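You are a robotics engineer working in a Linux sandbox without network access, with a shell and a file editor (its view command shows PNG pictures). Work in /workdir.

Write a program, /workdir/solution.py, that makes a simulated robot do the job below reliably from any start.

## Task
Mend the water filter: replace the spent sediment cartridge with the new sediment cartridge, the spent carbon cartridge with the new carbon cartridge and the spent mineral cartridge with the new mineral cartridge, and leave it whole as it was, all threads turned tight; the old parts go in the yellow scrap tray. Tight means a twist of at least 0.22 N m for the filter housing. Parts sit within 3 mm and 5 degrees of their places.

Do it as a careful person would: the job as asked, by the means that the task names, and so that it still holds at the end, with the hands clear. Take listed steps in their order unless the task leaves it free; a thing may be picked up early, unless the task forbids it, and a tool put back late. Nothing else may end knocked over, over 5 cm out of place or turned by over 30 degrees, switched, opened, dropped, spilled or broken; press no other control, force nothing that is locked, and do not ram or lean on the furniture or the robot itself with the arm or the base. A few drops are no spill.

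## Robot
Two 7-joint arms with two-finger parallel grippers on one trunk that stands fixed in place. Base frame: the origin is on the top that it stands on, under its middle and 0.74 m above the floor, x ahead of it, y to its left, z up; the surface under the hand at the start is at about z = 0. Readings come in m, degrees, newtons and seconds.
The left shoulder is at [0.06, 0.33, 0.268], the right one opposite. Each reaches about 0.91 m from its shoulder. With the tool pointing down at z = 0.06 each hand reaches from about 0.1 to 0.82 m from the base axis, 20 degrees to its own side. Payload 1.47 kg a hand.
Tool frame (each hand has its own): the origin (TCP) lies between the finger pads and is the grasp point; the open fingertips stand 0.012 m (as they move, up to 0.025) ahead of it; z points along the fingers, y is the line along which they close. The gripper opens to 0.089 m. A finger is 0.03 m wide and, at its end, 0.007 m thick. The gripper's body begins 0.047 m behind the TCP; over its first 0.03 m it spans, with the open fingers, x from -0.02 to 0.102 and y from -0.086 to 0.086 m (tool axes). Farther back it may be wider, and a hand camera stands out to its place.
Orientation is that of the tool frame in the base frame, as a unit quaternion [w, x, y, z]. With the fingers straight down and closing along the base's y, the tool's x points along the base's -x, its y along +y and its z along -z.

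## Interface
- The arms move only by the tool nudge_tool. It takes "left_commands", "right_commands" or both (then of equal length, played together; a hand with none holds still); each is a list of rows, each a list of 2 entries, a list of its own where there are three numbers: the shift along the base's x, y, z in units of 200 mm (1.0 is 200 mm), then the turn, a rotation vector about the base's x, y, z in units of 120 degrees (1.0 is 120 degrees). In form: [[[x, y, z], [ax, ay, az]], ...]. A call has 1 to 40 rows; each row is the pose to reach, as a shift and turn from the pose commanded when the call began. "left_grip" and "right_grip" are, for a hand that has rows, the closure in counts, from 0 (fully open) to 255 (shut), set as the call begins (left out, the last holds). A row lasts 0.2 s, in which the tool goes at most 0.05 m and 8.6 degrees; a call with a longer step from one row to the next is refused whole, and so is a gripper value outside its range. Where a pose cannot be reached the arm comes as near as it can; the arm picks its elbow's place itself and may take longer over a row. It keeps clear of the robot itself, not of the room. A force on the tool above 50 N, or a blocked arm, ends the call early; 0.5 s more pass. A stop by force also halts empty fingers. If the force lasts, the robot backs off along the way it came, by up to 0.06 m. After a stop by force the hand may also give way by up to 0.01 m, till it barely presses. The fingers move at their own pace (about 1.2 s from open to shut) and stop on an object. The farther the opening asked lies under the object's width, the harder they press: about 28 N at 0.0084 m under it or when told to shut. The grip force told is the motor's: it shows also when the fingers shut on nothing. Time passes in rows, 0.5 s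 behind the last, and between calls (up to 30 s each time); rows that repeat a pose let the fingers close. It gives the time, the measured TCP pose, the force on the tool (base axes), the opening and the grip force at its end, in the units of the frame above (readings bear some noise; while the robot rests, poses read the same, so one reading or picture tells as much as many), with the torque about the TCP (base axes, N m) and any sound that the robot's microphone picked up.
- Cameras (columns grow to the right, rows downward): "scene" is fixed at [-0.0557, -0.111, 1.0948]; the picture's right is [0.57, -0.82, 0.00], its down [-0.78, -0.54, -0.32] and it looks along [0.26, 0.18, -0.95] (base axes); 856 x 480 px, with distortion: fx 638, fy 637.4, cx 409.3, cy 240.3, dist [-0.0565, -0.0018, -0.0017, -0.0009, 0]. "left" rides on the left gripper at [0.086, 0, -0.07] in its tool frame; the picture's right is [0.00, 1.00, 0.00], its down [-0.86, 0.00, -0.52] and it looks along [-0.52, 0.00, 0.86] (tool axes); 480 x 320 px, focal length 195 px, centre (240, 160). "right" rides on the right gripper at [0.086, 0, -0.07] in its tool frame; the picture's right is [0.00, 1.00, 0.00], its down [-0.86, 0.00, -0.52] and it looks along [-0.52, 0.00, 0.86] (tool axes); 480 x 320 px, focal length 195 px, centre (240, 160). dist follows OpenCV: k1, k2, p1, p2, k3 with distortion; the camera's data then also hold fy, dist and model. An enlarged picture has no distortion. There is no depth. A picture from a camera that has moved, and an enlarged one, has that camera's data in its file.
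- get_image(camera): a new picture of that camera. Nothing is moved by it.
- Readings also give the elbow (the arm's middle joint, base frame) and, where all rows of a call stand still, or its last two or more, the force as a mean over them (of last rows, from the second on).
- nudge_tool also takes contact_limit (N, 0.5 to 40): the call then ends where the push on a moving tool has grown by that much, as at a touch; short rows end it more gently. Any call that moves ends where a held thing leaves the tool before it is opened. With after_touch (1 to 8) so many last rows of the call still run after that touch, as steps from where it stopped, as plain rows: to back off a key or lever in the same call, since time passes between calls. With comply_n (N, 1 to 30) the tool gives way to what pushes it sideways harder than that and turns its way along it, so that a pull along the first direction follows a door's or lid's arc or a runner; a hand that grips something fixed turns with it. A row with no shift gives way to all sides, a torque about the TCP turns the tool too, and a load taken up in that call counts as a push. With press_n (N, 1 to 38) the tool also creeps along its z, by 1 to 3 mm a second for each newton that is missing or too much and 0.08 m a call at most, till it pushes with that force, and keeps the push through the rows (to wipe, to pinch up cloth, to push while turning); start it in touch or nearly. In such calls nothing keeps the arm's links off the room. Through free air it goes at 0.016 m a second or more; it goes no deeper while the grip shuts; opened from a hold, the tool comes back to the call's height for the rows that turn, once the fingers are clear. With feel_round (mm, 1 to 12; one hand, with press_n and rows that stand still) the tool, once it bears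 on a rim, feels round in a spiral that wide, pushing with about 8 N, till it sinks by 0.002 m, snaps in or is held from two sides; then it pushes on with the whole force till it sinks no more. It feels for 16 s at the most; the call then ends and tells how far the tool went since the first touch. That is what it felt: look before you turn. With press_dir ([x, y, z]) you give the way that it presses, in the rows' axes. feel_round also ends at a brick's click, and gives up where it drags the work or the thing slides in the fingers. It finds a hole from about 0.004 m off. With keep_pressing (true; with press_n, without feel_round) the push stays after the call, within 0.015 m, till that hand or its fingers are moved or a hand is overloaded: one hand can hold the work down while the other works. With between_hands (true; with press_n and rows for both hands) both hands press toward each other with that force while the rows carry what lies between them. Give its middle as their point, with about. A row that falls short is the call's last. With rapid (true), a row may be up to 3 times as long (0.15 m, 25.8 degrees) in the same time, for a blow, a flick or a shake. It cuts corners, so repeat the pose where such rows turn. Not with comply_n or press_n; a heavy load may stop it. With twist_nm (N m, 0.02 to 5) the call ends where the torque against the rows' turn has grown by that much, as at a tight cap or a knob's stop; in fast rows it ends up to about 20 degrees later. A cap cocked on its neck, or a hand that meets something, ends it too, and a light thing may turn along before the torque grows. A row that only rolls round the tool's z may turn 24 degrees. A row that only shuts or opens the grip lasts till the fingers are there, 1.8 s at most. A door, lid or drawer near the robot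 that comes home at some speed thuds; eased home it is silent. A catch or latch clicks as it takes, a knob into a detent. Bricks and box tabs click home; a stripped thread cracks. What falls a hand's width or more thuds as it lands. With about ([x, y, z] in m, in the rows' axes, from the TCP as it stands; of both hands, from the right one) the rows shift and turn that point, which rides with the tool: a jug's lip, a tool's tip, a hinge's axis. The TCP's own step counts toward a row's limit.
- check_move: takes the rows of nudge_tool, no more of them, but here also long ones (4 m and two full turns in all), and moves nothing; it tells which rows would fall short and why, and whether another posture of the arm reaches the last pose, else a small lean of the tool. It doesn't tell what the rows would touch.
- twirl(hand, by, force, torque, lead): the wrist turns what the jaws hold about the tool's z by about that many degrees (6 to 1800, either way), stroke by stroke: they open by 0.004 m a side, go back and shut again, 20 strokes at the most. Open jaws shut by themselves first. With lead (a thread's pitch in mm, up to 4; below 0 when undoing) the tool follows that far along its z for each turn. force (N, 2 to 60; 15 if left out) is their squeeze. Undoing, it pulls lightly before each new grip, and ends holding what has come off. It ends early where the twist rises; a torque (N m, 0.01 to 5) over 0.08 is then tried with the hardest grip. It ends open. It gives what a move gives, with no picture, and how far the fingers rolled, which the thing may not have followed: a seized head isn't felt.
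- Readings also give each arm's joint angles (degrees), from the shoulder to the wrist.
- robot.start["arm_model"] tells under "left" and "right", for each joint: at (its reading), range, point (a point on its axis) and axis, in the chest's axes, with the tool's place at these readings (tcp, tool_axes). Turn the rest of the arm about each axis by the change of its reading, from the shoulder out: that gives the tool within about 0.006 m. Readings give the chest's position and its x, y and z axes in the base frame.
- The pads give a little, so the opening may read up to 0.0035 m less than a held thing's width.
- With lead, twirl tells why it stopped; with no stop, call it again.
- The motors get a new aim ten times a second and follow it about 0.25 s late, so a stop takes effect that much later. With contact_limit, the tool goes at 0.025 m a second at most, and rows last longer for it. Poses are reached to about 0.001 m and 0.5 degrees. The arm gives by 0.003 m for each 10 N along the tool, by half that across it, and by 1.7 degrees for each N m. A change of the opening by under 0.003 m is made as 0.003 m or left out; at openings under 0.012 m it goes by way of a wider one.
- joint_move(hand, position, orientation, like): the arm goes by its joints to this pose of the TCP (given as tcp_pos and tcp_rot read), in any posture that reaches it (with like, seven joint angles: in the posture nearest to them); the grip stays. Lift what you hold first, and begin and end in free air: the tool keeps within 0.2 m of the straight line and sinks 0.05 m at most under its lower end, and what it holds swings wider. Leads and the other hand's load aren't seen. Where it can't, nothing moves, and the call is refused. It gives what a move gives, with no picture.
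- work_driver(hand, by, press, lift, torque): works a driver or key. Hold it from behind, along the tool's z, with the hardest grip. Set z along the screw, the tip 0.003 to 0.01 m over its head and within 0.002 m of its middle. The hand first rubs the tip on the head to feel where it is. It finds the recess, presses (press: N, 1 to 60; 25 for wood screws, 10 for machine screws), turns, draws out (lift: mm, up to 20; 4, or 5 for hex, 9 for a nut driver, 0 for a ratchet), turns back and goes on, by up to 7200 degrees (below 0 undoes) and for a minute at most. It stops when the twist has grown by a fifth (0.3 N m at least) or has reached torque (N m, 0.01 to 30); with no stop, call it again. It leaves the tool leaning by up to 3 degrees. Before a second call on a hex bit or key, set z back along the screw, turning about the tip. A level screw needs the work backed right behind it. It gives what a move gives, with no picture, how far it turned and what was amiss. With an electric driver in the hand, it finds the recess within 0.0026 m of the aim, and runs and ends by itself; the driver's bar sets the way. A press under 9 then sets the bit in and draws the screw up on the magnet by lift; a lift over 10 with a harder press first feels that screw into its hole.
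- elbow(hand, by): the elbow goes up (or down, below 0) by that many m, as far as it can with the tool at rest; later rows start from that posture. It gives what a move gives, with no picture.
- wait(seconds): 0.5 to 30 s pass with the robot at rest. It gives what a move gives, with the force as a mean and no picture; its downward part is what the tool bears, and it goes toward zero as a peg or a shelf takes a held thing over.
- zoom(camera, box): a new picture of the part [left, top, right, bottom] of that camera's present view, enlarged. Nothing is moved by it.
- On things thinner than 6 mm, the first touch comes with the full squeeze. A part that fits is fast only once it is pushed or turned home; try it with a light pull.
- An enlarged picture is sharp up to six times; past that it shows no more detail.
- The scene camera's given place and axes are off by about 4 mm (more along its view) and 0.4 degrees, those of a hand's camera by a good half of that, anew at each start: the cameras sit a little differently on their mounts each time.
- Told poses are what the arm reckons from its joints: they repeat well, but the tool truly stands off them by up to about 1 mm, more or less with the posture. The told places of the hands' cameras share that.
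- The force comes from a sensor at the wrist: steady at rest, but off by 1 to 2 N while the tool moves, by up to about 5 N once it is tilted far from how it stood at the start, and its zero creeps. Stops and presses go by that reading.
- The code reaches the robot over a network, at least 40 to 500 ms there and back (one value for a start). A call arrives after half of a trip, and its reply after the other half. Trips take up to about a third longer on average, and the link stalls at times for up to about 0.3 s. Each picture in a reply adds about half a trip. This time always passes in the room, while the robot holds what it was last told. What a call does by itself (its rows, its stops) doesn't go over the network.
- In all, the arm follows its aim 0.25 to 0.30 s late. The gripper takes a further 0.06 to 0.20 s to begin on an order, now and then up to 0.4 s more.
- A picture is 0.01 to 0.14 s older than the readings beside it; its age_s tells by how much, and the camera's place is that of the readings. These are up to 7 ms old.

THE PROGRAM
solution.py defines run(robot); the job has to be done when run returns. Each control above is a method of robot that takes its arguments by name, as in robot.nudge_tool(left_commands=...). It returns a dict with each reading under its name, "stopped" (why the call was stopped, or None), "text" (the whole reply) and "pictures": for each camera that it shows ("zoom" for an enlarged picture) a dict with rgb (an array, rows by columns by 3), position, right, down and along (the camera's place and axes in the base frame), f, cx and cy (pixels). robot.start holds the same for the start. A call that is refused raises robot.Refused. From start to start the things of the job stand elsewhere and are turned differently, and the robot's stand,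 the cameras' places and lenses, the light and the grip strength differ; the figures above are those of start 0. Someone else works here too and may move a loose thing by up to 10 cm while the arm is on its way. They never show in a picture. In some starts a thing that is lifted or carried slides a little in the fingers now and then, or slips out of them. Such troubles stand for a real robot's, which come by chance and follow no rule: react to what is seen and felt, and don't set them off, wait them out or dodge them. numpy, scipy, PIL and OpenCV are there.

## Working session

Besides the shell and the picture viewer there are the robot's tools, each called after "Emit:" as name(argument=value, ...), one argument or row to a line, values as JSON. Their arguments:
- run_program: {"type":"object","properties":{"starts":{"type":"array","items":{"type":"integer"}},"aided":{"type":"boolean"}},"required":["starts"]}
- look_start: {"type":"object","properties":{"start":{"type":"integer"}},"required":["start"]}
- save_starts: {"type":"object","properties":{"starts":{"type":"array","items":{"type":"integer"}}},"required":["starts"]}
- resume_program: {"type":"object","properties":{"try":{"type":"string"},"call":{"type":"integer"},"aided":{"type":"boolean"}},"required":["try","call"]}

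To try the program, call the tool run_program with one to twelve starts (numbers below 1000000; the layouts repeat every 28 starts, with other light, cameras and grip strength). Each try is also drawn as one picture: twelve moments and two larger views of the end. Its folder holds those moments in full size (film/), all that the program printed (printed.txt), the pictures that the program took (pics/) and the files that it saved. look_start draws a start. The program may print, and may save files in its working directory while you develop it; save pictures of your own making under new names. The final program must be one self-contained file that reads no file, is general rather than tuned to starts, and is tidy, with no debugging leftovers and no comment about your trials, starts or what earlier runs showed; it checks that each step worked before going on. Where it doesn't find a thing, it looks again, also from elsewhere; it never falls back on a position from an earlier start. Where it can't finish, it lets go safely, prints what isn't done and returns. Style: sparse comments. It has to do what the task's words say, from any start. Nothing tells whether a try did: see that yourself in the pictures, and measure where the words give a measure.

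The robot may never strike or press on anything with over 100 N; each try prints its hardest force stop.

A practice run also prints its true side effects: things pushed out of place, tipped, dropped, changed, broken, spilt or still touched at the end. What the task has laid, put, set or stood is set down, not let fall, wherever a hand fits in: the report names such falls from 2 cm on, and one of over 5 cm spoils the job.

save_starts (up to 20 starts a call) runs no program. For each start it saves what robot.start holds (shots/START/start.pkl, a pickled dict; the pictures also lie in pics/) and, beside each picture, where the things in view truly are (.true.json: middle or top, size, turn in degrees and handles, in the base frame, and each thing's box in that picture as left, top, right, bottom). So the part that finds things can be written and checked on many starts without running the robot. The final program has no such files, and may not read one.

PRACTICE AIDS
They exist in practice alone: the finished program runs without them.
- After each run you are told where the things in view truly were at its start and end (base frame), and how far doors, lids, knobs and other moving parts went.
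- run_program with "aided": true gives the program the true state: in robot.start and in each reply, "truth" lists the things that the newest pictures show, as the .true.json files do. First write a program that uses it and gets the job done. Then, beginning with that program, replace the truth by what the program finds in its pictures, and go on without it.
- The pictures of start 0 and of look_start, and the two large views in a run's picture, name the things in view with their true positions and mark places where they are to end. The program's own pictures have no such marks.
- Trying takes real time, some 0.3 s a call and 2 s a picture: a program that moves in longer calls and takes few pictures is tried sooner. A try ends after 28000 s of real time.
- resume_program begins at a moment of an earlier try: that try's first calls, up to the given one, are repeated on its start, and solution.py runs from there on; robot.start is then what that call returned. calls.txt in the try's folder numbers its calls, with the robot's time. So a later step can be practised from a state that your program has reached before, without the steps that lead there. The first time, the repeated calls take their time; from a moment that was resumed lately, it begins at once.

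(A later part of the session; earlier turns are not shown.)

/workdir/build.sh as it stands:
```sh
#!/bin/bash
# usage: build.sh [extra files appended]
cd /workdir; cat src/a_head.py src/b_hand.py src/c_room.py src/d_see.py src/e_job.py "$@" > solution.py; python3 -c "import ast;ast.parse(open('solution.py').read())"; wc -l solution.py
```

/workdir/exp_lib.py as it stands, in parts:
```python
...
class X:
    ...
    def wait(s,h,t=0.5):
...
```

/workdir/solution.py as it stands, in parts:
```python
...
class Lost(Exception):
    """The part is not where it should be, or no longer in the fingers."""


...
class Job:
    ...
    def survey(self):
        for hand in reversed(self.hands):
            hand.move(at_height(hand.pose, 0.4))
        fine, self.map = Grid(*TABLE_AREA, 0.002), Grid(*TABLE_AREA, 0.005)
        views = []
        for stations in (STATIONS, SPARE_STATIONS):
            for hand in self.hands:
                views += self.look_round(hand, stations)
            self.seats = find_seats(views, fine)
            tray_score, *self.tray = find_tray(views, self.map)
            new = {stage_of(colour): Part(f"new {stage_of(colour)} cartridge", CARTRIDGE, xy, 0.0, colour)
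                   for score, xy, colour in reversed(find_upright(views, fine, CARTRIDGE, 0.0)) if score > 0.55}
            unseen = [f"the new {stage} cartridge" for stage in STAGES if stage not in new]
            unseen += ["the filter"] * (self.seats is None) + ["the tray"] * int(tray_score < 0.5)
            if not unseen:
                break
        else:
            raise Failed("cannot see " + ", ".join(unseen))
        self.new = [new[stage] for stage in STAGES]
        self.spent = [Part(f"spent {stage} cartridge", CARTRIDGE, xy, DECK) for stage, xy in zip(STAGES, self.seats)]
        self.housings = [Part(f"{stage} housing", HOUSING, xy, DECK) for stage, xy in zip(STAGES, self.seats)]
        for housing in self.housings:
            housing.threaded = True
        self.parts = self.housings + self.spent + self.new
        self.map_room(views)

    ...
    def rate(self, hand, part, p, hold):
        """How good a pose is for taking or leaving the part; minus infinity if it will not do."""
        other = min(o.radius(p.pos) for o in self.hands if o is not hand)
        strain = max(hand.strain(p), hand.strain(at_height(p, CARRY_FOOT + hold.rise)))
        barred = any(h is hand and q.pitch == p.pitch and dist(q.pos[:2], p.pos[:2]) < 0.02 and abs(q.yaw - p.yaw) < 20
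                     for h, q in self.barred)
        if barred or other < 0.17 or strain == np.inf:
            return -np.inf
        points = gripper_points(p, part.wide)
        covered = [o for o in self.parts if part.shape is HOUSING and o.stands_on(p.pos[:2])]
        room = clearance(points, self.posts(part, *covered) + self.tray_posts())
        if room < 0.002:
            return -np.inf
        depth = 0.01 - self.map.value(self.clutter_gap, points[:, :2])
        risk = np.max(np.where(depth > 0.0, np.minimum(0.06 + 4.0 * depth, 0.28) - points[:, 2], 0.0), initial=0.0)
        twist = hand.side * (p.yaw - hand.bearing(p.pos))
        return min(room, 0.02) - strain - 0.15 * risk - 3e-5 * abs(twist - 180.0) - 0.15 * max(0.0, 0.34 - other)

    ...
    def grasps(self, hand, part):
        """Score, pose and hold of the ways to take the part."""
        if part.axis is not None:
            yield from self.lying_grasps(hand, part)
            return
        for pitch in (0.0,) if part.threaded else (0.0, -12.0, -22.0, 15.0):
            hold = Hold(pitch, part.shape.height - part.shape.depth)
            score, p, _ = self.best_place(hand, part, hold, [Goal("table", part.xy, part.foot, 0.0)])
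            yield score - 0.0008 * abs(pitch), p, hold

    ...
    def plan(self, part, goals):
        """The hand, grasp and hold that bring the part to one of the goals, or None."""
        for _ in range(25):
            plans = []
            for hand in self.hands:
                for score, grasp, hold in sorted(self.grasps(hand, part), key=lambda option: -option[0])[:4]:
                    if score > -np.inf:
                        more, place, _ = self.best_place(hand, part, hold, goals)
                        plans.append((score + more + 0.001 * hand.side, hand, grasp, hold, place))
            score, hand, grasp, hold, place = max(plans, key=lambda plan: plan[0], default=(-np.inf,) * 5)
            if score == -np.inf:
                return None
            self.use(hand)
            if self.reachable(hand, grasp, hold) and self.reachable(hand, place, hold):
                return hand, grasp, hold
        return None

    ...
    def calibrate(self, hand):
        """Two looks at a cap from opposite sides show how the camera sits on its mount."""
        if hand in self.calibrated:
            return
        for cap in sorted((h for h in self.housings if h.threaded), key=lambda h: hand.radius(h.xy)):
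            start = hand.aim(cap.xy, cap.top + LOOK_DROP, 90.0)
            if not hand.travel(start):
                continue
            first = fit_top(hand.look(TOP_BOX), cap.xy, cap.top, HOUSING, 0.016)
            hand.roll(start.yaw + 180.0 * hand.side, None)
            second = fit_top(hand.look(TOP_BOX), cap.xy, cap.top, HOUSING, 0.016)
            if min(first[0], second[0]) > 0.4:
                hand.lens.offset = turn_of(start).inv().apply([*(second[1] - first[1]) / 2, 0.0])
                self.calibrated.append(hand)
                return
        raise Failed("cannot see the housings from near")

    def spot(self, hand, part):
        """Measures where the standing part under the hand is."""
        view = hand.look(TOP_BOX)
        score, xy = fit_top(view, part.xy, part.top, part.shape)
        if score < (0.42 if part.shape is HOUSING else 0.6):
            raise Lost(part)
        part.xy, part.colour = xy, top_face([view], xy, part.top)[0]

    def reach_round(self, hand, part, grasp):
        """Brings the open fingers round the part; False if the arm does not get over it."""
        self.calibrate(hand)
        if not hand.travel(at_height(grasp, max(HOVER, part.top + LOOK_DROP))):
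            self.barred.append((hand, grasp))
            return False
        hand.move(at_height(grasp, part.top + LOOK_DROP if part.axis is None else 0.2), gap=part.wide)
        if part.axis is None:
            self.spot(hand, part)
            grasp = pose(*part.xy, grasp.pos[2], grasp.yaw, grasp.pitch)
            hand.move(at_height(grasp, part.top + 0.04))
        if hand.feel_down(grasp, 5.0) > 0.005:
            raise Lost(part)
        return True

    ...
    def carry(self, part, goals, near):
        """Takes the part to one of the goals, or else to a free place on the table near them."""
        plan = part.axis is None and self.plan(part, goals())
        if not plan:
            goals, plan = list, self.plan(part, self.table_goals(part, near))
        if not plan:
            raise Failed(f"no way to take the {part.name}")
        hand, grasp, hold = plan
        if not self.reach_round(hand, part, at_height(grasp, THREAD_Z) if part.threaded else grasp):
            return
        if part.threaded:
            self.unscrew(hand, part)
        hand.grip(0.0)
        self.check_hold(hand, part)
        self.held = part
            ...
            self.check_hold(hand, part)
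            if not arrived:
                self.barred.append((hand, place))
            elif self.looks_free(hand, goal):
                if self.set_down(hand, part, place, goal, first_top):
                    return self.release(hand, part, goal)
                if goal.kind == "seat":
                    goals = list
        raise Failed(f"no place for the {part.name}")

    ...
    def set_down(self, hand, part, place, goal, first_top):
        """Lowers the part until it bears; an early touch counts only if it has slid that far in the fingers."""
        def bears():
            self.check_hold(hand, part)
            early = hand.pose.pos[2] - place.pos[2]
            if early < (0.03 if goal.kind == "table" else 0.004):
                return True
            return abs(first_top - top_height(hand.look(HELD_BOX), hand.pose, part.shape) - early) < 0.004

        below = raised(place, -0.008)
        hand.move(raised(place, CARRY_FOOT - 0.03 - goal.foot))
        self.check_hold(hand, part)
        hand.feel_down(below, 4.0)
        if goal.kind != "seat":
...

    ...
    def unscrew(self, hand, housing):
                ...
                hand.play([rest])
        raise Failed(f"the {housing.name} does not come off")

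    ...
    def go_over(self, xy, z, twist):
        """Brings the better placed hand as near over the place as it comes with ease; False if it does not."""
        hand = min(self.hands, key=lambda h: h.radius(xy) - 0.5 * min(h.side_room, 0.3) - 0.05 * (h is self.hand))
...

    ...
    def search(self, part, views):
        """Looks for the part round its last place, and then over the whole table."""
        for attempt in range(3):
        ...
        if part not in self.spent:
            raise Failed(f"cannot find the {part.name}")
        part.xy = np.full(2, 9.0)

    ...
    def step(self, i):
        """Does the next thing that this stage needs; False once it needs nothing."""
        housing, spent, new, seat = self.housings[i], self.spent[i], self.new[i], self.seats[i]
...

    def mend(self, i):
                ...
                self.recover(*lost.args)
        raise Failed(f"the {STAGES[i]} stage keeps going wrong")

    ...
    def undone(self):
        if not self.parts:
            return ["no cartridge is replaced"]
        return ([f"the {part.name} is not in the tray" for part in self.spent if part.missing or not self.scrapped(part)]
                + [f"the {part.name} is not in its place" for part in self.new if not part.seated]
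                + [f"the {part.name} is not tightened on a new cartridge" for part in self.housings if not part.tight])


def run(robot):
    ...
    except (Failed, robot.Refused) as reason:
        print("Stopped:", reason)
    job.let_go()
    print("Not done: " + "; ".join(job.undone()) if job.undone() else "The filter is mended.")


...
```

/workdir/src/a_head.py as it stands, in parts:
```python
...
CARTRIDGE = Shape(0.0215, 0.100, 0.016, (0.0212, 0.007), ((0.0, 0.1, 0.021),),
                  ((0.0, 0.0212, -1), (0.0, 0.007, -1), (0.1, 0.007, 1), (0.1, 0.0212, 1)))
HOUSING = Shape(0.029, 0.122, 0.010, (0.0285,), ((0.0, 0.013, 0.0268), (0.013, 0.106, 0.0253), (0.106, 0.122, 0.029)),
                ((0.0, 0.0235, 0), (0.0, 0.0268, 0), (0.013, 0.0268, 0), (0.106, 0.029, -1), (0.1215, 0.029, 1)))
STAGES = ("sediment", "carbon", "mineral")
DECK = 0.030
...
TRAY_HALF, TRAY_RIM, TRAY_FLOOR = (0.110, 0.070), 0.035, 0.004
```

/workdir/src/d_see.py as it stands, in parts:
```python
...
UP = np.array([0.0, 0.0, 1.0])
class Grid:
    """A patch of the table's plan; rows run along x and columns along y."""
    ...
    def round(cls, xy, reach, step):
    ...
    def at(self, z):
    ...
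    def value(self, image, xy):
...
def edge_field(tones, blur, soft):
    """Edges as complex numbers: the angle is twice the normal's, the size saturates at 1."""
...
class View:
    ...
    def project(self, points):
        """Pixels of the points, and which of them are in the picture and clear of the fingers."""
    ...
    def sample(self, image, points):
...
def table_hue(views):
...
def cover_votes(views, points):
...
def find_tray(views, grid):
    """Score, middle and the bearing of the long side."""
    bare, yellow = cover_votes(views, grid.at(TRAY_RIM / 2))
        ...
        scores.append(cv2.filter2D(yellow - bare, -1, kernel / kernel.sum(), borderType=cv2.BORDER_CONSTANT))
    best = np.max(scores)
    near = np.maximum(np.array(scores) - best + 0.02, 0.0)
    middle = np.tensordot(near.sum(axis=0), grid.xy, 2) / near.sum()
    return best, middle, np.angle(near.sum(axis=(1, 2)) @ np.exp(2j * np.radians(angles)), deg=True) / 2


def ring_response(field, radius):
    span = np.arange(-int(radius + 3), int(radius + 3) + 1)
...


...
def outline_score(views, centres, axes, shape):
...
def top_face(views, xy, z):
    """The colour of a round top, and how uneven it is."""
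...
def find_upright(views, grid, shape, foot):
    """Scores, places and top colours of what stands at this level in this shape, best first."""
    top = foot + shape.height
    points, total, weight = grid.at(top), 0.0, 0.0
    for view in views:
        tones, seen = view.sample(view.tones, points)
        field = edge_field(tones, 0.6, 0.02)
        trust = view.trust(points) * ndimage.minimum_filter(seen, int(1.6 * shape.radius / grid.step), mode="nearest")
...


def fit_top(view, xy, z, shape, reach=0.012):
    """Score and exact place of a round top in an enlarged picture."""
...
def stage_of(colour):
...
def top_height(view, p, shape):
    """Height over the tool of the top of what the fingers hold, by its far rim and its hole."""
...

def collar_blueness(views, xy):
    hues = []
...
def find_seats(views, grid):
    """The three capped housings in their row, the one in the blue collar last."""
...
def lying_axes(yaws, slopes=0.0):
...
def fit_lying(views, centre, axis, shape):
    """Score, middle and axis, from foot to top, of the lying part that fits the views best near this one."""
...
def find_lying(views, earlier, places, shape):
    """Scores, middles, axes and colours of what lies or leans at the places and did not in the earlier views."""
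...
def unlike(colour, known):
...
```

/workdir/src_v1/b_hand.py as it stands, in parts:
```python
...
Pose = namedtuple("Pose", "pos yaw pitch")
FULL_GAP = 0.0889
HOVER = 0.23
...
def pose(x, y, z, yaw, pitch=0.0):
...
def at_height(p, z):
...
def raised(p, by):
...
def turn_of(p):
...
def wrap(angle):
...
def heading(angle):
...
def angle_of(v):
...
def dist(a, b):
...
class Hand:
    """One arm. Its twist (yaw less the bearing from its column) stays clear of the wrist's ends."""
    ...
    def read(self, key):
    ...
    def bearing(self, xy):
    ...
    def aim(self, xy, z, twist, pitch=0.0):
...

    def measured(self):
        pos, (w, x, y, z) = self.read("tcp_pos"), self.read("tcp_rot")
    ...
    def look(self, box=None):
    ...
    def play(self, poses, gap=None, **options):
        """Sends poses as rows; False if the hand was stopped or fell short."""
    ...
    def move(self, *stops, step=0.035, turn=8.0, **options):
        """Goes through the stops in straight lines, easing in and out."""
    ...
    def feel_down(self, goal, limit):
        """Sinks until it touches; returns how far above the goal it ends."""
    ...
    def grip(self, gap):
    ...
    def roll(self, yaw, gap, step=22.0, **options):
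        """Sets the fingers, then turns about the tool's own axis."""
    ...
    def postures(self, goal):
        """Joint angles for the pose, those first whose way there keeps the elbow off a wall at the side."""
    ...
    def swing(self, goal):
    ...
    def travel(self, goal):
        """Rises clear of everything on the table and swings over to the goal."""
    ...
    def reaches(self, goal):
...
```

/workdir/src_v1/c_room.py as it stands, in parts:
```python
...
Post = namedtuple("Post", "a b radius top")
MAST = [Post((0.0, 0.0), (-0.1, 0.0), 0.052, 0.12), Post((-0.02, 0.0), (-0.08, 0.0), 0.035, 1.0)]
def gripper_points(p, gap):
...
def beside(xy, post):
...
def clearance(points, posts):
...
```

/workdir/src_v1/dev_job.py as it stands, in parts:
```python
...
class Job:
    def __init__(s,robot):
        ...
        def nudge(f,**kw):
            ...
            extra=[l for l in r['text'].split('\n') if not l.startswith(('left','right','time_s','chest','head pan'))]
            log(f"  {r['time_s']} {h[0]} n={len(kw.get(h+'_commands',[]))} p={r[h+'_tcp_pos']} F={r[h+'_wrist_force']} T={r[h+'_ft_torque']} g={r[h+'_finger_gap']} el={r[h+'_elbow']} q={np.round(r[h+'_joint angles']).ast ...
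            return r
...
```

```bash
cd /workdir && sed -i 's/shape),shape.radius,shape.height)/shape),shape)/; s/outline(v.eye,c,a,sh.radius,sh.height)/outline(v.eye,c,a,sh)/' t24.py && python3 t24.py | tail -32
```

```text
103 46 0.122 0.4 [ 3. -4.  3.]
103 50 0.1 0.45 [ 0.5  2.5 -4.5]
104 12 0.122 0.46 [ 2.5 -5.   6. ]
104 46 0.122 0.45 [5.5 0.  6. ]
105 28 0.122 0.45 [ 4.  -3.5  6.5]
106 20 0.122 0.48 [ 3.5 -3.   8. ]
106 24 0.1 0.52 [ 0.5  5.  -5. ]
106 40 0.1 0.53 [ 0.5  4.5 -6. ]
106 52 0.122 0.46 [ 4.  -3.   7.5]
106 56 0.1 0.48 [ 0.   5.  -3.5]
107 12 0.122 0.42 [3.5 7.  2.5]
107 30 0.122 0.44 [4.  7.  2.5]
107 46 0.122 0.41 [ 6.  11.5  6. ]
108 46 0.122 0.39 [ 3. -8. 11.]
108 50 0.1 0.36 [-3.5  2.5 -7. ]
109 12 0.122 0.46 [ 3.5 -5.   7. ]
109 16 0.1 0.54 [-0.5  4.  -2.5]
109 29 0.122 0.45 [ 4.  -4.5  7.5]
109 45 0.122 0.41 [ 7.  -2.5  4.5]
109 49 0.1 0.51 [ 0.  4. -3.]
110 12 0.122 0.41 [2.5 9.  7. ]
110 34 0.1 0.53 [-1.  6. -7.]
110 46 0.122 0.36 [ 6.5 10.5  5. ]
110 50 0.1 0.39 [-1.5  4.5 -7.5]
111 12 0.122 0.45 [5.5 8.5 5. ]
111 31 0.122 0.4 [ 1.  -4.   1.5]
111 47 0.122 0.39 [ 0. -4.  1.]
111 51 0.1 0.52 [-27.5  36.  -14.5]
111 53 0.1 0.5 [-27.   37.5 -19. ]
38 [ 0.49 -0.25  2.25 -2.5 ] [0.06 6.12 8.34 3.73] 0.32764457243911266
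33 [ 0.42  3.   -3.    4.5 ] [0.03 2.11 4.91 3.68] 0.35626253882221626
0.35868382453918457
```

```bash
cd /workdir && python3 - <<'E'
d=open('src/d_see.py').read()

# tray: score of a known pose
d=d.replace('''def ring_response(''','''def tray_score(views, middle, angle):
    local = Grid(np.negative(TRAY_HALF), TRAY_HALF, 0.004).xy
    points = middle + local @ [heading(angle), heading(angle + 90.0)]
    bare, yellow = cover_votes(views, np.dstack([points, np.full(points.shape[:2], TRAY_RIM / 2)]))
    return np.mean(yellow - bare)


def ring_response(''')
d=d.replace('''    """Score, middle and the bearing of the long side."""''','''    """The tray's middle and the bearing of its long side."""''')
d=d.replace('''    best = np.max(scores)
    near = np.maximum(np.array(scores) - best + 0.02, 0.0)''','''    near = np.maximum(np.array(scores) - np.max(scores) + 0.02, 0.0)''')
d=d.replace("    return best, middle, np.angle(","    return middle, np.angle(")
d=d.replace('''def collar_blueness(''','''def fit_hold(view, p, shape, hold):
    """The hold that the picture shows, where it plainly differs from the expected one."""
    changes = np.array(list(product(np.arange(-39, 40, 3.0), np.arange(-0.01, 0.042, 0.002), np.arange(-0.02, 0.021, 0.002))))
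    pitch, rise, offset = np.array(hold)[:, None, None] + changes.T[..., None]
    lean, ahead = np.radians(p.pitch - pitch), np.append(heading(p.yaw), 0.0)
    axes, out = np.sin(lean) * ahead + np.cos(lean) * UP, np.cos(lean) * ahead - np.sin(lean) * UP
    scores = outline_score([view], p.pos - (rise - shape.height / 2) * axes - offset * out, axes, shape)
    slight = np.all(np.abs(changes) < [8.0, 0.013, 0.011], axis=1)
    if scores.max() < max(0.3, scores[slight].max() + 0.06):
        return hold
    return Hold(*(hold + changes[scores.argmax()]))


def collar_blueness(''')
open('src/d_see.py','w').write(d)

b=open('src/b_hand.py').read()
b=b.replace('''FULL_GAP = 0.0889''','''# With the held part upright: the tool's pitch, its height over the part's foot and its offset from the part's axis.
Hold = namedtuple("Hold", "pitch rise offset")
FULL_GAP = 0.0889''')
b=b.replace('''    def measured(self):''','''    def usable_yaw(self, xy, yaw):
        middle = self.aim(xy, 0.0, 180.0).yaw
        return middle + wrap(yaw - middle)

    def measured(self):''')
open('src/b_hand.py','w').write(b)
E
cat > src/e_job.py <<'E'

# ---------------------------------------------------------------- the job

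# axis runs from foot to top of a part that lies, and is None where it stands.
Goal = namedtuple("Goal", "kind xy foot cost axis", defaults=(0.0, None))
TABLE_AREA = ((-0.06, -0.8), (0.68, 0.62))
STATIONS = ((0.30, 0.33, 90, 270), (0.32, 0.06, 60, 210))
SPARE_STATIONS = ((0.48, 0.18, 100, 230), (0.22, 0.14, 130, 200))
TOP_BOX, HELD_BOX = [150, 90, 330, 230], [150, 165, 330, 305]
LOOK_DROP = 0.078
CARRY_FOOT = 0.2
LOWEST_GRASP = 0.0305
THREAD_RISE, THREAD_TURN, THREAD_Z, TIGHT = 0.006, 670.0, 0.145, 0.35


class Failed(Exception):
    pass


class Lost(Exception):
    """The part is not where it should be, or no longer in the fingers."""


class Part:
    def __init__(self, name, shape, xy, foot, colour=None):
        self.name, self.shape, self.xy, self.foot, self.colour = name, shape, np.array(xy), foot, colour
        self.axis = None
        self.threaded = self.tight = self.seated = self.missing = False

    @property
    def top(self):
        if self.axis is None:
            return self.foot + self.shape.height
        return self.foot + 2 * self.shape.radius + abs(self.axis[2]) * self.shape.height / 2

    @property
    def wide(self):
        return 2 * self.shape.radius + 0.022

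    def post(self):
        half = 0.0 if self.axis is None else self.axis[:2] * (self.shape.height / 2 - 0.01)
        return Post(self.xy - half, self.xy + half, self.shape.radius, self.top)

    def stands_on(self, seat):
        return self.axis is None and dist(self.xy, seat) < 0.007


def tool_poses(hand, shape, hold, goal):
    """The poses of the tool at which a part that is held so is at the goal."""
    if goal.axis is None:
        centre = np.append(goal.xy, goal.foot + shape.height / 2)
        turns = [(hand.aim(goal.xy, 0.0, twist).yaw, 0.0) for twist in range(75, 301, 15)]
    else:
        centre = np.append(goal.xy, goal.foot + shape.radius)
        turns = [(hand.usable_yaw(goal.xy, angle_of(sign * goal.axis)), sign * lean_of(goal.axis)) for sign in (1.0, -1.0)]
    arm = [hold.offset, 0.0, hold.rise - shape.height / 2]
    return [Pose(centre + Rotation.from_euler("ZY", [yaw, lean], degrees=True).apply(arm), yaw, hold.pitch + lean)
            for yaw, lean in turns if -50.0 < hold.pitch + lean < 67.0]


def lean_of(axis):
    return np.degrees(np.arccos(axis[2]))


def lying_hold(shape, axis, sign, pitch, inset):
    """The hold on a lying part, with the hand's camera toward its foot (sign 1) or its top (sign -1)."""
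    return Hold(pitch - sign * lean_of(axis), shape.height - inset, -sign * (LOWEST_GRASP - shape.radius))


class Job:
    def __init__(self, robot):
        self.robot = robot
        self.left, self.right = self.hands = Hand(robot, "left"), Hand(robot, "right")
        self.hand = self.held = None
        self.parts, self.views, self.barred, self.blocked, self.calibrated = [], [], [], [], []

    # ------------------------------------------------------------ the room

    def use(self, hand):
        for other in self.hands:
            if other is not hand:
                other.rest()
        self.hand = hand

    def look_round(self, hand, stations):
        self.use(hand)
        views = []
        for x, y, first, second in stations:
            if hand.travel(pose(x, y * hand.side, 0.37, first * hand.side)):
                views.append(hand.look())
                hand.roll(second * hand.side, None)
                views.append(hand.look())
        if views and hand.lens.table is None:
            hand.lens.table = table_hue(views)
        self.views += views

    def survey(self):
        for hand in reversed(self.hands):
            hand.move(at_height(hand.pose, 0.4))
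        fine, self.map = Grid(*TABLE_AREA, 0.002), Grid(*TABLE_AREA, 0.005)
        for stations in (STATIONS, SPARE_STATIONS):
            for hand in self.hands:
                self.look_round(hand, stations)
            self.seats, self.tray = find_seats(self.views, fine), find_tray(self.views, self.map)
            unseen = ["the filter"] * (self.seats is None) + ["the tray"] * int(tray_score(self.views, *self.tray) < 0.5)
            if not unseen:
                self.map_fixtures()
                new = self.find_new(fine)
                unseen = [f"the new {stage} cartridge" for stage in STAGES if stage not in new]
            if not unseen:
                break
        else:
            raise Failed("cannot see " + ", ".join(unseen))
        self.new = [new[stage] for stage in STAGES]
        self.spent = [Part(f"spent {stage} cartridge", CARTRIDGE, xy, DECK) for stage, xy in zip(STAGES, self.seats)]
        self.housings = [Part(f"{stage} housing", HOUSING, xy, DECK) for stage, xy in zip(STAGES, self.seats)]
        for housing in self.housings:
            housing.threaded = True
        self.parts = self.housings + self.spent + self.new
        self.map_clutter()

    def find_new(self, grid):
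        """The new cartridges by stage; what is doubtful from afar gets a look from near."""
        new = {}
        for score, xy, colour in find_upright(self.views, grid, CARTRIDGE, 0.0)[:7]:
            if score < 0.7 and len(new) < len(STAGES):
                closer = find_upright(self.views_over(xy), Grid.round(xy, 0.05, 0.002), CARTRIDGE, 0.0)
                score, xy, colour = closer[0] if closer else (score, xy, colour)
            stage = stage_of(colour)
            if score >= 0.7 and stage and stage not in new:
                new[stage] = Part(f"new {stage} cartridge", CARTRIDGE, xy, 0.0, colour)
        return new

    def map_fixtures(self):
        first, _, last = self.seats
        row = (last - first) / dist(last, first)
        back, tap = np.array([-row[1], row[0]]), last + 0.075 * row
        self.deck = Post(first - 0.015 * row, last + 0.055 * row, 0.062, DECK)
        self.fixed = MAST + [Post(hand.column, hand.column, 0.065, 0.4) for hand in self.hands]
        self.fixed += [self.deck, Post(tap + 0.03 * back, tap - 0.045 * back, 0.006, 0.177)]
        self.fixed += [Post(seat, seat, 0.036, DECK + 0.015) for seat in self.seats]
        # Walls may stand half a metre to the right of the filter and behind it; the forearm needs 0.16 m beside the elbow.
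        self.wall, behind = min(first[1], last[1]) - 0.51, first[0] + 0.45
        self.fixed += [Post((-2.0, self.wall - 1.0), (2.0, self.wall - 1.0), 1.02, 2.0),
                       Post((behind + 1.0, -2.0), (behind + 1.0, 2.0), 1.02, 2.0)]
        self.right.side_room = max(0.02, self.right.column[1] - self.wall - 0.16)

    def map_clutter(self):
        explained = self.room_at(self.map.xy, self.posts()) < 0.03
        explained |= np.linalg.norm(self.map.xy - self.tray[0], axis=-1) < 0.11
        bare = cover_votes(self.views, self.map.at(0.0))[0]
        clutter = ndimage.binary_opening((bare < 0.3) & ~explained, iterations=2)
        inside, outside = (ndimage.distance_transform_edt(mask) * self.map.step for mask in (clutter, ~clutter))
        self.clutter_gap = outside - inside

    def posts(self, *but):
        middle, angle = self.tray
        corners = [middle + i * TRAY_HALF[0] * heading(angle) + j * TRAY_HALF[1] * heading(angle + 90.0)
                   for i, j in ((1, 1), (1, -1), (-1, -1), (-1, 1))]
        rims = [Post(a, b, 0.004, TRAY_RIM) for a, b in zip(corners, corners[1:] + corners[:1])]
        return self.fixed + rims + [part.post() for part in self.parts if part not in but and not part.missing]

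    @staticmethod
    def room_at(xy, posts):
        return np.min([beside(xy, post) for post in posts], axis=0)

    def free_room(self, xy, part):
        """How far the places are from all else; a lying part keeps room for the hand round it."""
        lying = [o.post()._replace(radius=0.1) for o in self.parts if o is not part and o.axis is not None]
        return np.minimum(self.room_at(xy, self.posts(part) + lying), self.map.value(self.clutter_gap, xy))

    def in_tray_axes(self, xy):
        middle, angle = self.tray
        return np.array([heading(angle), heading(angle + 90.0)]) @ (xy - middle)

    def tray_margin(self, xy):
        return np.min(TRAY_HALF - np.abs(self.in_tray_axes(xy)))

    def level(self, xy):
        if self.tray_margin(xy) > 0.0:
            return TRAY_FLOOR
        return DECK if beside(xy, self.deck) < -0.005 else 0.0

    def scrapped(self, part):
        flat = part.axis is None or abs(part.axis[2]) < 0.2
        return flat and self.tray_margin(part.xy) > 0.015 and part.foot < 0.02

    # ------------------------------------------------------------ planning

    def unblocked(self, goals):
        return [goal for goal in goals if all(dist(goal.xy, xy) > 0.025 for xy in self.blocked)]

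    def table_goals(self, part, near, radius):
        xy = self.map.xy[::4, ::4].reshape(-1, 2)
        xy = xy[(xy[:, 0] > 0.05) & (xy[:, 0] < 0.58) & (np.linalg.norm(xy - near, axis=1) < 0.6)]
        room = self.free_room(xy, part) - radius
        cramp = np.max([0.3 - np.linalg.norm(xy - hand.column, axis=1) for hand in self.hands], axis=0)
        cost = 0.05 * np.linalg.norm(xy - near, axis=1) + 0.3 * np.maximum(0.075 - room, 0.0) + 0.05 * np.maximum(cramp, 0.0)
        goals = []
        for i in np.argsort(cost):
            if room[i] > 0.025 and self.tray_margin(xy[i]) < 0.0 and all(dist(xy[i], g.xy) > 0.05 for g in goals):
                goals.append(Goal("table", xy[i], 0.0, cost[i]))
        return self.unblocked(goals)[:14]

    def tray_goals(self, part):
        middle, angle = self.tray
        along, across = lying_axes([angle, angle + 90.0])
        spots = [(a * along + b * across, None) for a, b in product((-0.066, 0.0, 0.066), (-0.029, 0.029))]
        if part.axis is not None:
            spots += [(a * along, sign * axis) for a, sign, axis in product((-0.045, 0.045), (1.0, -1.0), (along, across))]
        others, goals = [other.post() for other in self.parts if other is not part], []
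        for offset, axis in spots:
            body = middle + offset[:2] + np.outer((-0.04, 0.0, 0.04), np.zeros(2) if axis is None else axis[:2])
            if self.room_at(body, others).min() > part.shape.radius + 0.009:
                goals.append(Goal("tray", body[1], TRAY_FLOOR, 0.0, axis))
        return self.unblocked(goals)

    def layovers(self, part):
        """Open places where the part can be laid so that a hand can then stand it up."""
        shape, goals = part.shape, []
        stands = self.table_goals(part, part.xy, shape.radius)
        spots = self.table_goals(part, part.xy, shape.height / 2 - 0.015)
        axes = lying_axes(np.arange(0.0, 360.0, 30.0))
        for hand, pitch in product(self.hands, (45.0, 58.0)):
            hold = lying_hold(shape, axes[0], 1.0, pitch, 0.015)
            standing = self.best_place(hand, part, hold, stands)[0]
            for goal in (spot._replace(axis=axis) for spot in spots for axis in axes):
                goals.append(goal._replace(cost=-standing - self.best_place(hand, part, hold, [goal])[0]))
        return sorted((goal for goal in goals if goal.cost < np.inf), key=lambda goal: goal.cost)[:40]

    def rate(self, hand, part, p, foot, gap):
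        """How good a pose is for taking or leaving the part; minus infinity if it will not do."""
        other = min(o.radius(p.pos) for o in self.hands if o is not hand)
        strain = max(hand.strain(p), hand.strain(raised(p, CARRY_FOOT - foot)))
        barred = any(h is hand and abs(q.pitch - p.pitch) < 6 and dist(q.pos[:2], p.pos[:2]) < 0.02 and abs(q.yaw - p.yaw) < 20
                     for h, q in self.barred)
        if barred or other < 0.17 or strain == np.inf:
            return -np.inf
        points = gripper_points(p, gap)
        covered = [o for o in self.parts if part.shape is HOUSING and o.stands_on(p.pos[:2])]
        room = clearance(points, self.posts(part, *covered))
        depth = 0.01 - self.map.value(self.clutter_gap, points[:, :2])
        risk = np.max(np.where(depth > 0.0, np.minimum(0.06 + 4.0 * depth, 0.28) - points[:, 2], 0.0), initial=0.0)
        if room < 0.002 or (risk > 0.07 and part.axis is not None):
            return -np.inf
        twist = hand.side * (p.yaw - hand.bearing(p.pos))
        awkward = strain + 3e-5 * abs(twist - 180.0) + 0.15 * max(0.0, 0.34 - other) + 0.0004 * abs(p.pitch)
        return min(room, 0.02) - 0.15 * risk - awkward

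    def best_place(self, hand, part, hold, goals):
        """Score, pose and goal of the best way to have the part on one of the goals."""
        options = ((self.rate(hand, part, p, goal.foot, part.wide) - goal.cost, p, goal)
                   for goal in goals for p in tool_poses(hand, part.shape, hold, goal))
        return max(options, key=lambda option: option[0], default=(-np.inf, None, None))

    def grasps(self, hand, part):
        """Score, pose and hold of the ways to take the part."""
        shape = part.shape
        if part.axis is None:
            pitches = (0.0,) if part.threaded else (0.0, -12.0, -22.0, 15.0)
            holds = [(Hold(pitch, shape.height - shape.depth, 0.0), None) for pitch in pitches]
        else:
            tops = (part.axis,) if shape is HOUSING else (part.axis, -part.axis)
            insets = (0.02, 0.055, 0.095) if shape is HOUSING else (0.02, 0.05)
            ways = [*product((1.0,), (45.0, 58.0), (0.015, 0.03)), *product((1.0, -1.0), (-25.0, 0.0, 22.0), insets)]
            holds = [(lying_hold(shape, top, *way), top) for top in tops for way in ways]
        for hold, axis in holds:
            score, p, _ = self.best_place(hand, part, hold, [Goal("table", part.xy, part.foot, 0.0, axis)])
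            if score > -np.inf:
                yield score, p, hold

    def reachable(self, hand, p, foot):
        high = raised(p, CARRY_FOOT - foot)
        if hand.postures(high) and hand.reaches(p) and hand.reaches(high):
            return True
        self.barred.append((hand, p))
        return False

    def plan(self, part, goals):
        """The hand, grasp and hold that bring the part to one of the goals, or None."""
        for _ in range(25 if goals else 0):
            plans = []
            for hand in self.hands:
                for score, grasp, hold in self.grasps(hand, part):
                    more, place, goal = self.best_place(hand, part, hold, goals)
                    plans.append((score + more + 0.001 * hand.side, hand, grasp, hold, place, goal))
            score, hand, grasp, hold, place, goal = max(plans, key=lambda plan: plan[0], default=(-np.inf,) * 6)
            if score == -np.inf:
                break
            self.use(hand)
            if self.reachable(hand, grasp, part.foot) and self.reachable(hand, place, goal.foot):
                return hand, grasp, hold
        return None

    def choices(self, part, goals, near, sure):
        """Lists of goals, the most wanted first. Only a part whose hold is sure goes on a seat."""
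        yield [goal for goal in goals() if sure or goal.kind != "seat"]
        yield self.table_goals(part, near, part.shape.radius)
        if part.axis is not None:
            yield self.layovers(part)

    # ------------------------------------------------------------ handling

    def calibrate(self, hand):
        """Two looks at a cap from opposite sides show how the camera sits on its mount."""
        if hand in self.calibrated:
            return
        for cap in sorted((h for h in self.housings if h.threaded), key=lambda h: hand.radius(h.xy)):
            start = hand.aim(cap.xy, cap.top + LOOK_DROP, 90.0)
            if not hand.travel(start):
                continue
            first = fit_top(hand.look(TOP_BOX), cap.xy, cap.top, HOUSING, 0.016)
            hand.roll(start.yaw + 180.0 * hand.side, None)
            second = fit_top(hand.look(TOP_BOX), cap.xy, cap.top, HOUSING, 0.016)
            if min(first[0], second[0]) > 0.4:
                hand.lens.offset = turn_of(start).inv().apply([*(second[1] - first[1]) / 2, 0.0])
                self.calibrated.append(hand)
                return
        raise Failed("cannot see the housings from near")

    def spot(self, hand, part):
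        """Measures where the standing part under the hand is."""
        view = hand.look(TOP_BOX)
        score, xy = fit_top(view, part.xy, part.top, part.shape)
        if score < (0.42 if part.shape is HOUSING else 0.6):
            raise Lost(part)
        part.xy, part.colour = xy, top_face([view], xy, part.top)[0]

    def reach_round(self, hand, part, grasp):
        """Brings the open fingers round the part; False if the arm does not get over it."""
        self.calibrate(hand)
        if not hand.travel(at_height(grasp, max(HOVER, part.top + LOOK_DROP))):
            self.barred.append((hand, grasp))
            return False
        hand.move(at_height(grasp, part.top + LOOK_DROP if part.axis is None else HOVER), gap=part.wide)
        if part.axis is None:
            self.spot(hand, part)
            grasp = pose(*part.xy, grasp.pos[2], grasp.yaw, grasp.pitch)
            hand.move(at_height(grasp, part.top + 0.04))
        if hand.feel_down(grasp, 5.0) > 0.005:
            self.barred.append((hand, grasp))
            raise Lost(part)
        return True

    def check_hold(self, hand, part):
        if hand.slipped or not -0.014 < hand.gap - 2 * part.shape.radius < 0.004:
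            part.xy, self.held = hand.pose.pos[:2], None
            raise Lost(part)

    def carry(self, part, goals, near):
        """Takes the part to one of the goals, or else to a better place on the table."""
        sure = part.axis is None
        plan = next(filter(None, (self.plan(part, choice) for choice in self.choices(part, goals, near, sure))), None)
        if not plan:
            return self.make_room(part)
        hand, grasp, hold = plan
        if not self.reach_round(hand, part, at_height(grasp, THREAD_Z) if part.threaded else grasp):
            return
        if part.threaded:
            self.unscrew(hand, part)
        hand.grip(0.0)
        self.check_hold(hand, part)
        self.held, high = part, grasp.pos[2] + CARRY_FOOT - part.foot
        first_top = top_height(hand.look(HELD_BOX), hand.pose, part.shape) if sure else np.nan
        for _ in range(10):
            hand.move(at_height(hand.pose, high), step=0.025)
            self.check_hold(hand, part)
            places = (self.best_place(hand, part, hold, choice) for choice in self.choices(part, goals, near, sure))
            _, place, goal = next((option for option in places if option[0] > -np.inf), (None,) * 3)
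            if place is None:
                break
            above = raised(place, CARRY_FOOT - goal.foot)
            arrived, high = hand.swing(above), above.pos[2]
            self.check_hold(hand, part)
            if not arrived:
                self.barred.append((hand, place))
                continue
            view = hand.look()
            shown = fit_hold(view, hand.pose, part.shape, hold)
            if shown != hold:
                hold, sure, first_top = shown, False, np.nan
                high += 0.02
            elif self.looks_free(view, goal):
                if self.set_down(hand, part, place, goal, first_top):
                    return self.release(hand, part, goal, sure)
                goals = list if goal.kind == "seat" else goals
        raise Failed(f"no place for the {part.name}")

    def looks_free(self, view, goal):
        if goal.kind == "seat" or abs(self.hand.pose.pitch) > 25.0 or goal.axis is not None:
            return True
        if goal.kind == "tray":
            return not self.follow_tray([view])
        if cover_votes([view], Grid.round(goal.xy, 0.035, 0.005).at(0.0))[0].mean() > 0.6:
            return True
        self.blocked.append(goal.xy)
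        return False

    def follow_tray(self, views):
        """Whether the views show the tray in a new place; what is in it goes along."""
        middle, angle = find_tray(views, Grid.round(self.tray[0], 0.28, 0.005))
        if tray_score(views, middle, angle) < max(0.3, tray_score(views, *self.tray) + 0.08):
            return False
        angle = self.tray[1] + wrap(2 * (angle - self.tray[1])) / 2
        for part in filter(self.scrapped, self.spent):
            a, b = self.in_tray_axes(part.xy)
            part.xy = middle + a * heading(angle) + b * heading(angle + 90.0)
        self.tray = middle, angle
        return True

    def set_down(self, hand, part, place, goal, first_top):
        """Lowers the part until it bears; an early touch counts only if it has slid that far in the fingers."""
        def bears():
            self.check_hold(hand, part)
            early = hand.pose.pos[2] - place.pos[2]
            if early < (0.004 if goal.kind == "seat" else 0.02):
                return True
            return abs(first_top - top_height(hand.look(HELD_BOX), hand.pose, part.shape) - early) < 0.004

        below = raised(place, -0.008 if goal.kind == "seat" else -0.018)
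        hand.move(raised(hand.pose, -0.03))
        self.check_hold(hand, part)
        hand.feel_down(below, 4.0)
        if goal.kind != "seat":
            if bears():
                return True
            self.blocked.append(goal.xy)
            return False
        self.check_hold(hand, part)
        if hand.pose.pos[2] > place.pos[2] + 0.002:
            hand.move(below, contact_limit=13.0)
        if bears():
            return True
        hand.play([hand.pose] * 5, press_n=10.0, feel_round=5.0, press_dir=[0.0, 0.0, -1.0])
        hand.pose = hand.measured()
        return bears()

    def release(self, hand, part, goal, sure):
        part.xy, part.foot, part.axis = goal.xy, goal.foot, goal.axis
        hand.grip(part.wide)
        self.held = None
        hand.move(at_height(hand.pose, part.top + LOOK_DROP))
        if not sure:
            raise Lost(part)
        self.spot(hand, part)
        part.seated = goal.kind == "seat" and dist(part.xy, goal.xy) < 0.005

    def make_room(self, part):
        """Moves a loose neighbour away from a lying part that no hand can take, or else rolls it into the open."""
        if part.axis is None:
            raise Failed(f"no way to take the {part.name}")
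        for other in sorted(self.parts, key=lambda o: dist(o.xy, part.xy)):
            loose = other.axis is None and other.foot == 0.0 and beside(other.xy, part.post()) < 0.085
            if loose and self.plan(other, self.table_goals(other, other.xy, other.shape.radius)):
                return self.carry(other, list, other.xy)
        self.roll_clear(part)

    def roll_clear(self, part):
        radius, options = part.shape.radius, []
        for sign in (1.0, -1.0):
            way = sign * heading(angle_of(part.axis) + 90.0)
            path = part.xy + np.outer(np.arange(0.0, 0.081, 0.02), way)
            room = self.free_room(path, part)
            for hand, back, along, turn, pitch in product(self.hands, (0.5 * radius, radius + 0.01), (-0.02, 0.0, 0.02),
                                                          range(0, 360, 45), (-20.0, 0.0, 25.0, 45.0)):
                xy = part.xy - back * way + along * part.axis[:2]
                tips = pose(*xy, part.top - 0.004, hand.usable_yaw(xy, angle_of(way) + turn), pitch)
                start = tips._replace(pos=tips.pos - turn_of(tips).apply([0.0, 0.0, 0.025]))
                end = start._replace(pos=start.pos + np.append(path[-1] - path[0], 0.0))
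                score = min(self.rate(hand, part, p, part.foot, 0.0) for p in (start, end))
                if score > -np.inf and room[1:].min() > room[0] - 0.005:
                    options.append((score + room[-1] + 0.3 * back - 0.2 * abs(along), hand, start, end))
        for _, hand, start, end in sorted(options, key=lambda option: -option[0])[:20]:
            self.use(hand)
            if self.reachable(hand, start, part.foot) and hand.travel(at_height(start, HOVER)):
                hand.grip(0.0)
                hand.feel_down(raised(start, 0.012 - 2 * radius + 0.004), 4.0)
                hand.move(at_height(end, hand.pose.pos[2]), contact_limit=12.0)
                hand.move(at_height(hand.pose, HOVER))
                self.barred.append((hand, start))
                raise Lost(part)
        raise Failed(f"no way to take the {part.name}")

    # ------------------------------------------------------------ threads

    @staticmethod
    def stroke(hand):
        return sorted(hand.aim(hand.pose.pos, 0.0, twist).yaw for twist in (55.0, 305.0))

    def unscrew(self, hand, housing):
        i = self.housings.index(housing)
        if self.spent[i].stands_on(self.seats[i]):
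            self.seats[i] = self.spent[i].xy = housing.xy
        low, high = self.stroke(hand)
        for count in range(1, 8):
            hand.roll(low, 0.068)
            hand.roll(high, 0.0)
            self.check_hold(hand, housing)
            if count * (high - low) > THREAD_TURN:
                rest, load = hand.pose, hand.read("wrist_force")[2]
                hand.play([raised(rest, 0.005)] * 2)
                self.check_hold(hand, housing)
                if hand.measured().pos[2] > rest.pos[2] + 0.0035 and hand.read("wrist_force")[2] > load - 3.5:
                    housing.threaded = False
                    return
                hand.play([rest])
        raise Failed(f"the {housing.name} does not come off")

    def screw(self, housing, seat):
        hand = min(self.hands, key=lambda h: h.strain(h.aim(seat, THREAD_Z, 180.0)) + 0.02 * h.radius(seat) - 0.003 * (h is self.hand))
        self.use(hand)
        grasp = hand.aim(seat, THREAD_Z + THREAD_RISE / 2, 180.0 + 125.0 * hand.side)
        if not self.reach_round(hand, housing, grasp):
            return
        low, high = self.stroke(hand)
        zero, turned, twist = hand.read("ft_torque")[2], 0.0, 0.0
        housing.threaded = True
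        for _ in range(60):
            if hand.pose.yaw < low + 25.0:
                hand.roll(high, 0.068)
            start = hand.pose.yaw
            if turned < 30.0:
                hand.roll(start - 45.0, 0.0, step=8.0, twist_nm=0.3)
            elif turned < THREAD_TURN - 10.0 and twist < 0.15:
                hand.roll(max(low, start - THREAD_TURN + turned), 0.0, twist_nm=0.3)
            else:
                hand.roll(start - np.clip((TIGHT + 0.07 - twist) / 0.025, 1.5, 15.0), 0.0, step=4.0)
            self.check_hold(hand, housing)
            turned, twist = turned + start - hand.pose.yaw, hand.read("ft_torque")[2] - zero
            if twist > TIGHT or turned > 2 * THREAD_TURN:
                break
        housing.foot = DECK
        hand.grip(housing.wide)
        hand.move(at_height(hand.pose, housing.top + LOOK_DROP))
        self.spot(hand, housing)
        housing.tight = twist > TIGHT and dist(housing.xy, seat) < 0.004 and turned > 0.5 * THREAD_TURN

    # ------------------------------------------------------------ finding things again

    def go_over(self, xy, z, twist):
        """Brings the better placed hand as near over the place as it comes with ease; False if it does not."""
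        hand = min(self.hands, key=lambda h: h.radius(xy) - 0.5 * min(h.side_room, 0.3) - 0.05 * (h is self.hand))
        self.use(hand)
        for least in (0.3, 0.38, 0.46):
            over = hand.column + np.clip(hand.radius(xy), least, 0.52) * heading(hand.bearing(xy))
            goal = hand.aim(np.maximum(over, (0.14, self.wall + 0.17)), z, twist)
            if hand.strain(goal) < np.inf and hand.travel(goal):
                return True
        return False

    def views_over(self, xy):
        views = []
        if self.go_over(xy, 0.33, 80.0):
            for twist in (80.0, 180.0, 280.0):
                self.hand.roll(self.hand.aim(self.hand.pose.pos, 0.0, twist).yaw, FULL_GAP)
                views.append(self.hand.look())
        return views

    def study(self, shape, xy, foot, axis):
        """Looks at a lying part from beyond both of its ends; its place, level and axis, or None if it is none."""
        centre, views = np.append(xy, foot + shape.radius), []
        for sign in (1.0, -1.0):
            if self.go_over(xy + sign * 0.12 * heading(angle_of(axis)), 0.28, 180.0):
                hand = self.hand
                twist = hand.side * (angle_of(xy - hand.pose.pos[:2]) - hand.bearing(hand.pose.pos)) % 360.0
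                hand.roll(hand.aim(hand.pose.pos, 0.0, np.clip(twist, 35.0, 325.0)).yaw, FULL_GAP)
                u, v = np.clip(hand.look().project(centre)[0], (90, 60), (390, 260)).astype(int).tolist()
                views.append(hand.look([u - 90, v - 60, u + 90, v + 60]))
        score, centre, axis = fit_lying(views, centre, axis, shape) if views else (0.0, centre, axis)
        if score < 0.33:
            return None
        xy, foot = centre[:2], centre[2] - shape.radius
        if abs(axis[2]) < 0.12 and foot < self.level(xy) + 0.007:
            foot, axis = self.level(xy), lying_axes([angle_of(axis)])[0]
        return xy, foot, axis

    def covered(self, part):
        return part.shape is CARTRIDGE and any(h.stands_on(part.xy) and not h.missing for h in self.housings)

    def candidates(self, views, near, part):
        """Score, place, level and axis of whatever in the views could be this part, best first."""
        shape, found = part.shape, []
        twins = [o for o in self.parts if o is not part and o.shape is shape and not o.missing]

        def consider(score, xy, foot, axis, colour):
            if all(beside(xy, o.post()) > 0.0 for o in twins) and self.map.value(self.clutter_gap, xy)[0] > -0.02:
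                found.append((score - unlike(colour, part.colour) * (shape is CARTRIDGE), xy, foot, axis))

        for level in (0.0, DECK + THREAD_RISE * (shape is HOUSING)):
            for score, xy, colour in find_upright(views, Grid.round(near, 0.26, 0.002), shape, level):
                if score > 0.6 and (self.level(xy) == DECK) == (level > 0.0):
                    consider(score, xy, max(level, self.level(xy)), None, colour)
        if all(score < 0.95 for score, *_ in found):
            places, posts = Grid.round(near, 0.26, 0.004).xy.reshape(-1, 2), self.posts(part)
            places = np.array([[*xy, self.level(xy)] for xy in places[self.map.value(self.clutter_gap, places) > -0.015]])
            for score, centre, axis, colour in find_lying(views, self.views, places, shape):
                core = centre + np.outer(np.linspace(-0.025, 0.025, 5), axis)
                if score > 0.4 and clearance(core, posts) > shape.radius - 0.015:
                    consider(score, centre[:2], centre[2] - shape.radius, axis, colour)
        return sorted((c for c in found if c[0] > 0.4), key=lambda c: -c[0])

    def search(self, part, views):
        """Looks for the part round its last place, and then over the whole table."""
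        others = np.array(list(product((0.2, 0.42), np.arange(self.wall + 0.2, 0.55, 0.22))))
        for i, near in enumerate([part.xy, *sorted(others, key=lambda xy: dist(xy, part.xy))]):
            views = self.views_over(near) if i else views
            for _, xy, foot, axis in self.candidates(views, near, part)[:3] if views else []:
                place = (xy, foot, None) if axis is None else self.study(part.shape, xy, foot, axis)
                if place:
                    (part.xy, part.foot, part.axis), part.missing = place, False
                    return
        if part not in self.spent:
            raise Failed(f"cannot find the {part.name}")

    def recover(self, lost):
        """Clears the hand, finds the part again and checks that a cartridge on its open seat still stands."""
        hand = self.hand
        hand.play([hand.pose], gap=lost.wide)
        hand.move(at_height(hand.pose, max(HOVER, hand.pose.pos[2])), step=0.02)
        self.robot.wait(seconds=2.0)
        if lost.threaded:
            return
        lost.missing, lost.seated, self.blocked = True, False, []
        views = self.views_over(lost.xy)
        if views:
            self.follow_tray(views)
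        self.search(lost, views)
        for part in self.new:
            if part.seated and not self.covered(part):
                found = find_upright(self.views_over(part.xy), Grid.round(part.xy, 0.05, 0.002), CARTRIDGE, DECK)
                part.seated = any(score > 0.6 and dist(xy, part.xy) < 0.007 for score, xy, _ in found)

    # ------------------------------------------------------------ the steps

    def step(self, i):
        """Does the next thing that this stage needs; False once it needs nothing."""
        housing, spent, new, seat = self.housings[i], self.spent[i], self.new[i], self.seats[i]
        closed = housing.stands_on(seat)
        if closed and not new.seated:
            self.carry(housing, list, seat)
        elif not (spent.missing or self.scrapped(spent)):
            self.carry(spent, lambda: self.tray_goals(spent), self.tray[0])
        elif not new.seated:
            self.carry(new, lambda: [Goal("seat", seat, DECK)], seat)
        elif not closed or (housing.threaded and not housing.tight):
            self.carry(housing, lambda: [Goal("seat", seat, DECK + THREAD_RISE)], seat)
        elif not housing.tight:
            self.screw(housing, seat)
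        else:
            return False
        return True

    def mend(self, i):
        for _ in range(36):
            try:
                if not self.step(i):
                    return
            except Lost as lost:
                self.recover(*lost.args)
        raise Failed(f"the {STAGES[i]} stage keeps going wrong")

    def let_go(self):
        if self.held is not None:
            self.hand.feel_down(at_height(self.hand.pose, 0.03), 4.0)
            self.hand.grip(self.held.wide)
        for hand in self.hands:
            hand.rest()

    def undone(self):
        if not self.parts:
            return ["no cartridge is replaced"]
        return ([f"the {part.name} is not in the tray" for part in self.spent if part.missing or not self.scrapped(part)]
                + [f"the {part.name} is not in its place" for part in self.new if not part.seated]
                + [f"the {part.name} is not tightened on a new cartridge" for part in self.housings if not part.tight])


def run(robot):
    job = Job(robot)
    try:
        job.survey()
        for i in range(len(STAGES)):
            job.mend(i)
    except (Failed, robot.Refused) as reason:
        print("Stopped:", reason)
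    job.let_go()
    print("Not done: " + "; ".join(job.undone()) if job.undone() else "The filter is mended.")
E
python3 - <<'E'
d=open('/workdir/src/d_see.py').read()
d=d.replace('''    points, total, weight = grid.at(top), 0.0, 0.0
    for view in views:
        tones, seen = view.sample(view.tones, points)
        field = edge_field(tones, 0.6, 0.02)''','''    points, total, weight = grid.at(top), np.zeros(grid.xy.shape[:2]), 0.0
    for view in views:
        tones, seen = view.sample(view.tones, points)
        field = edge_field(tones, 0.6, 0.02)''')
open('/workdir/src/d_see.py','w').write(d)
E
./build.sh
```

```text
1286 solution.py
```

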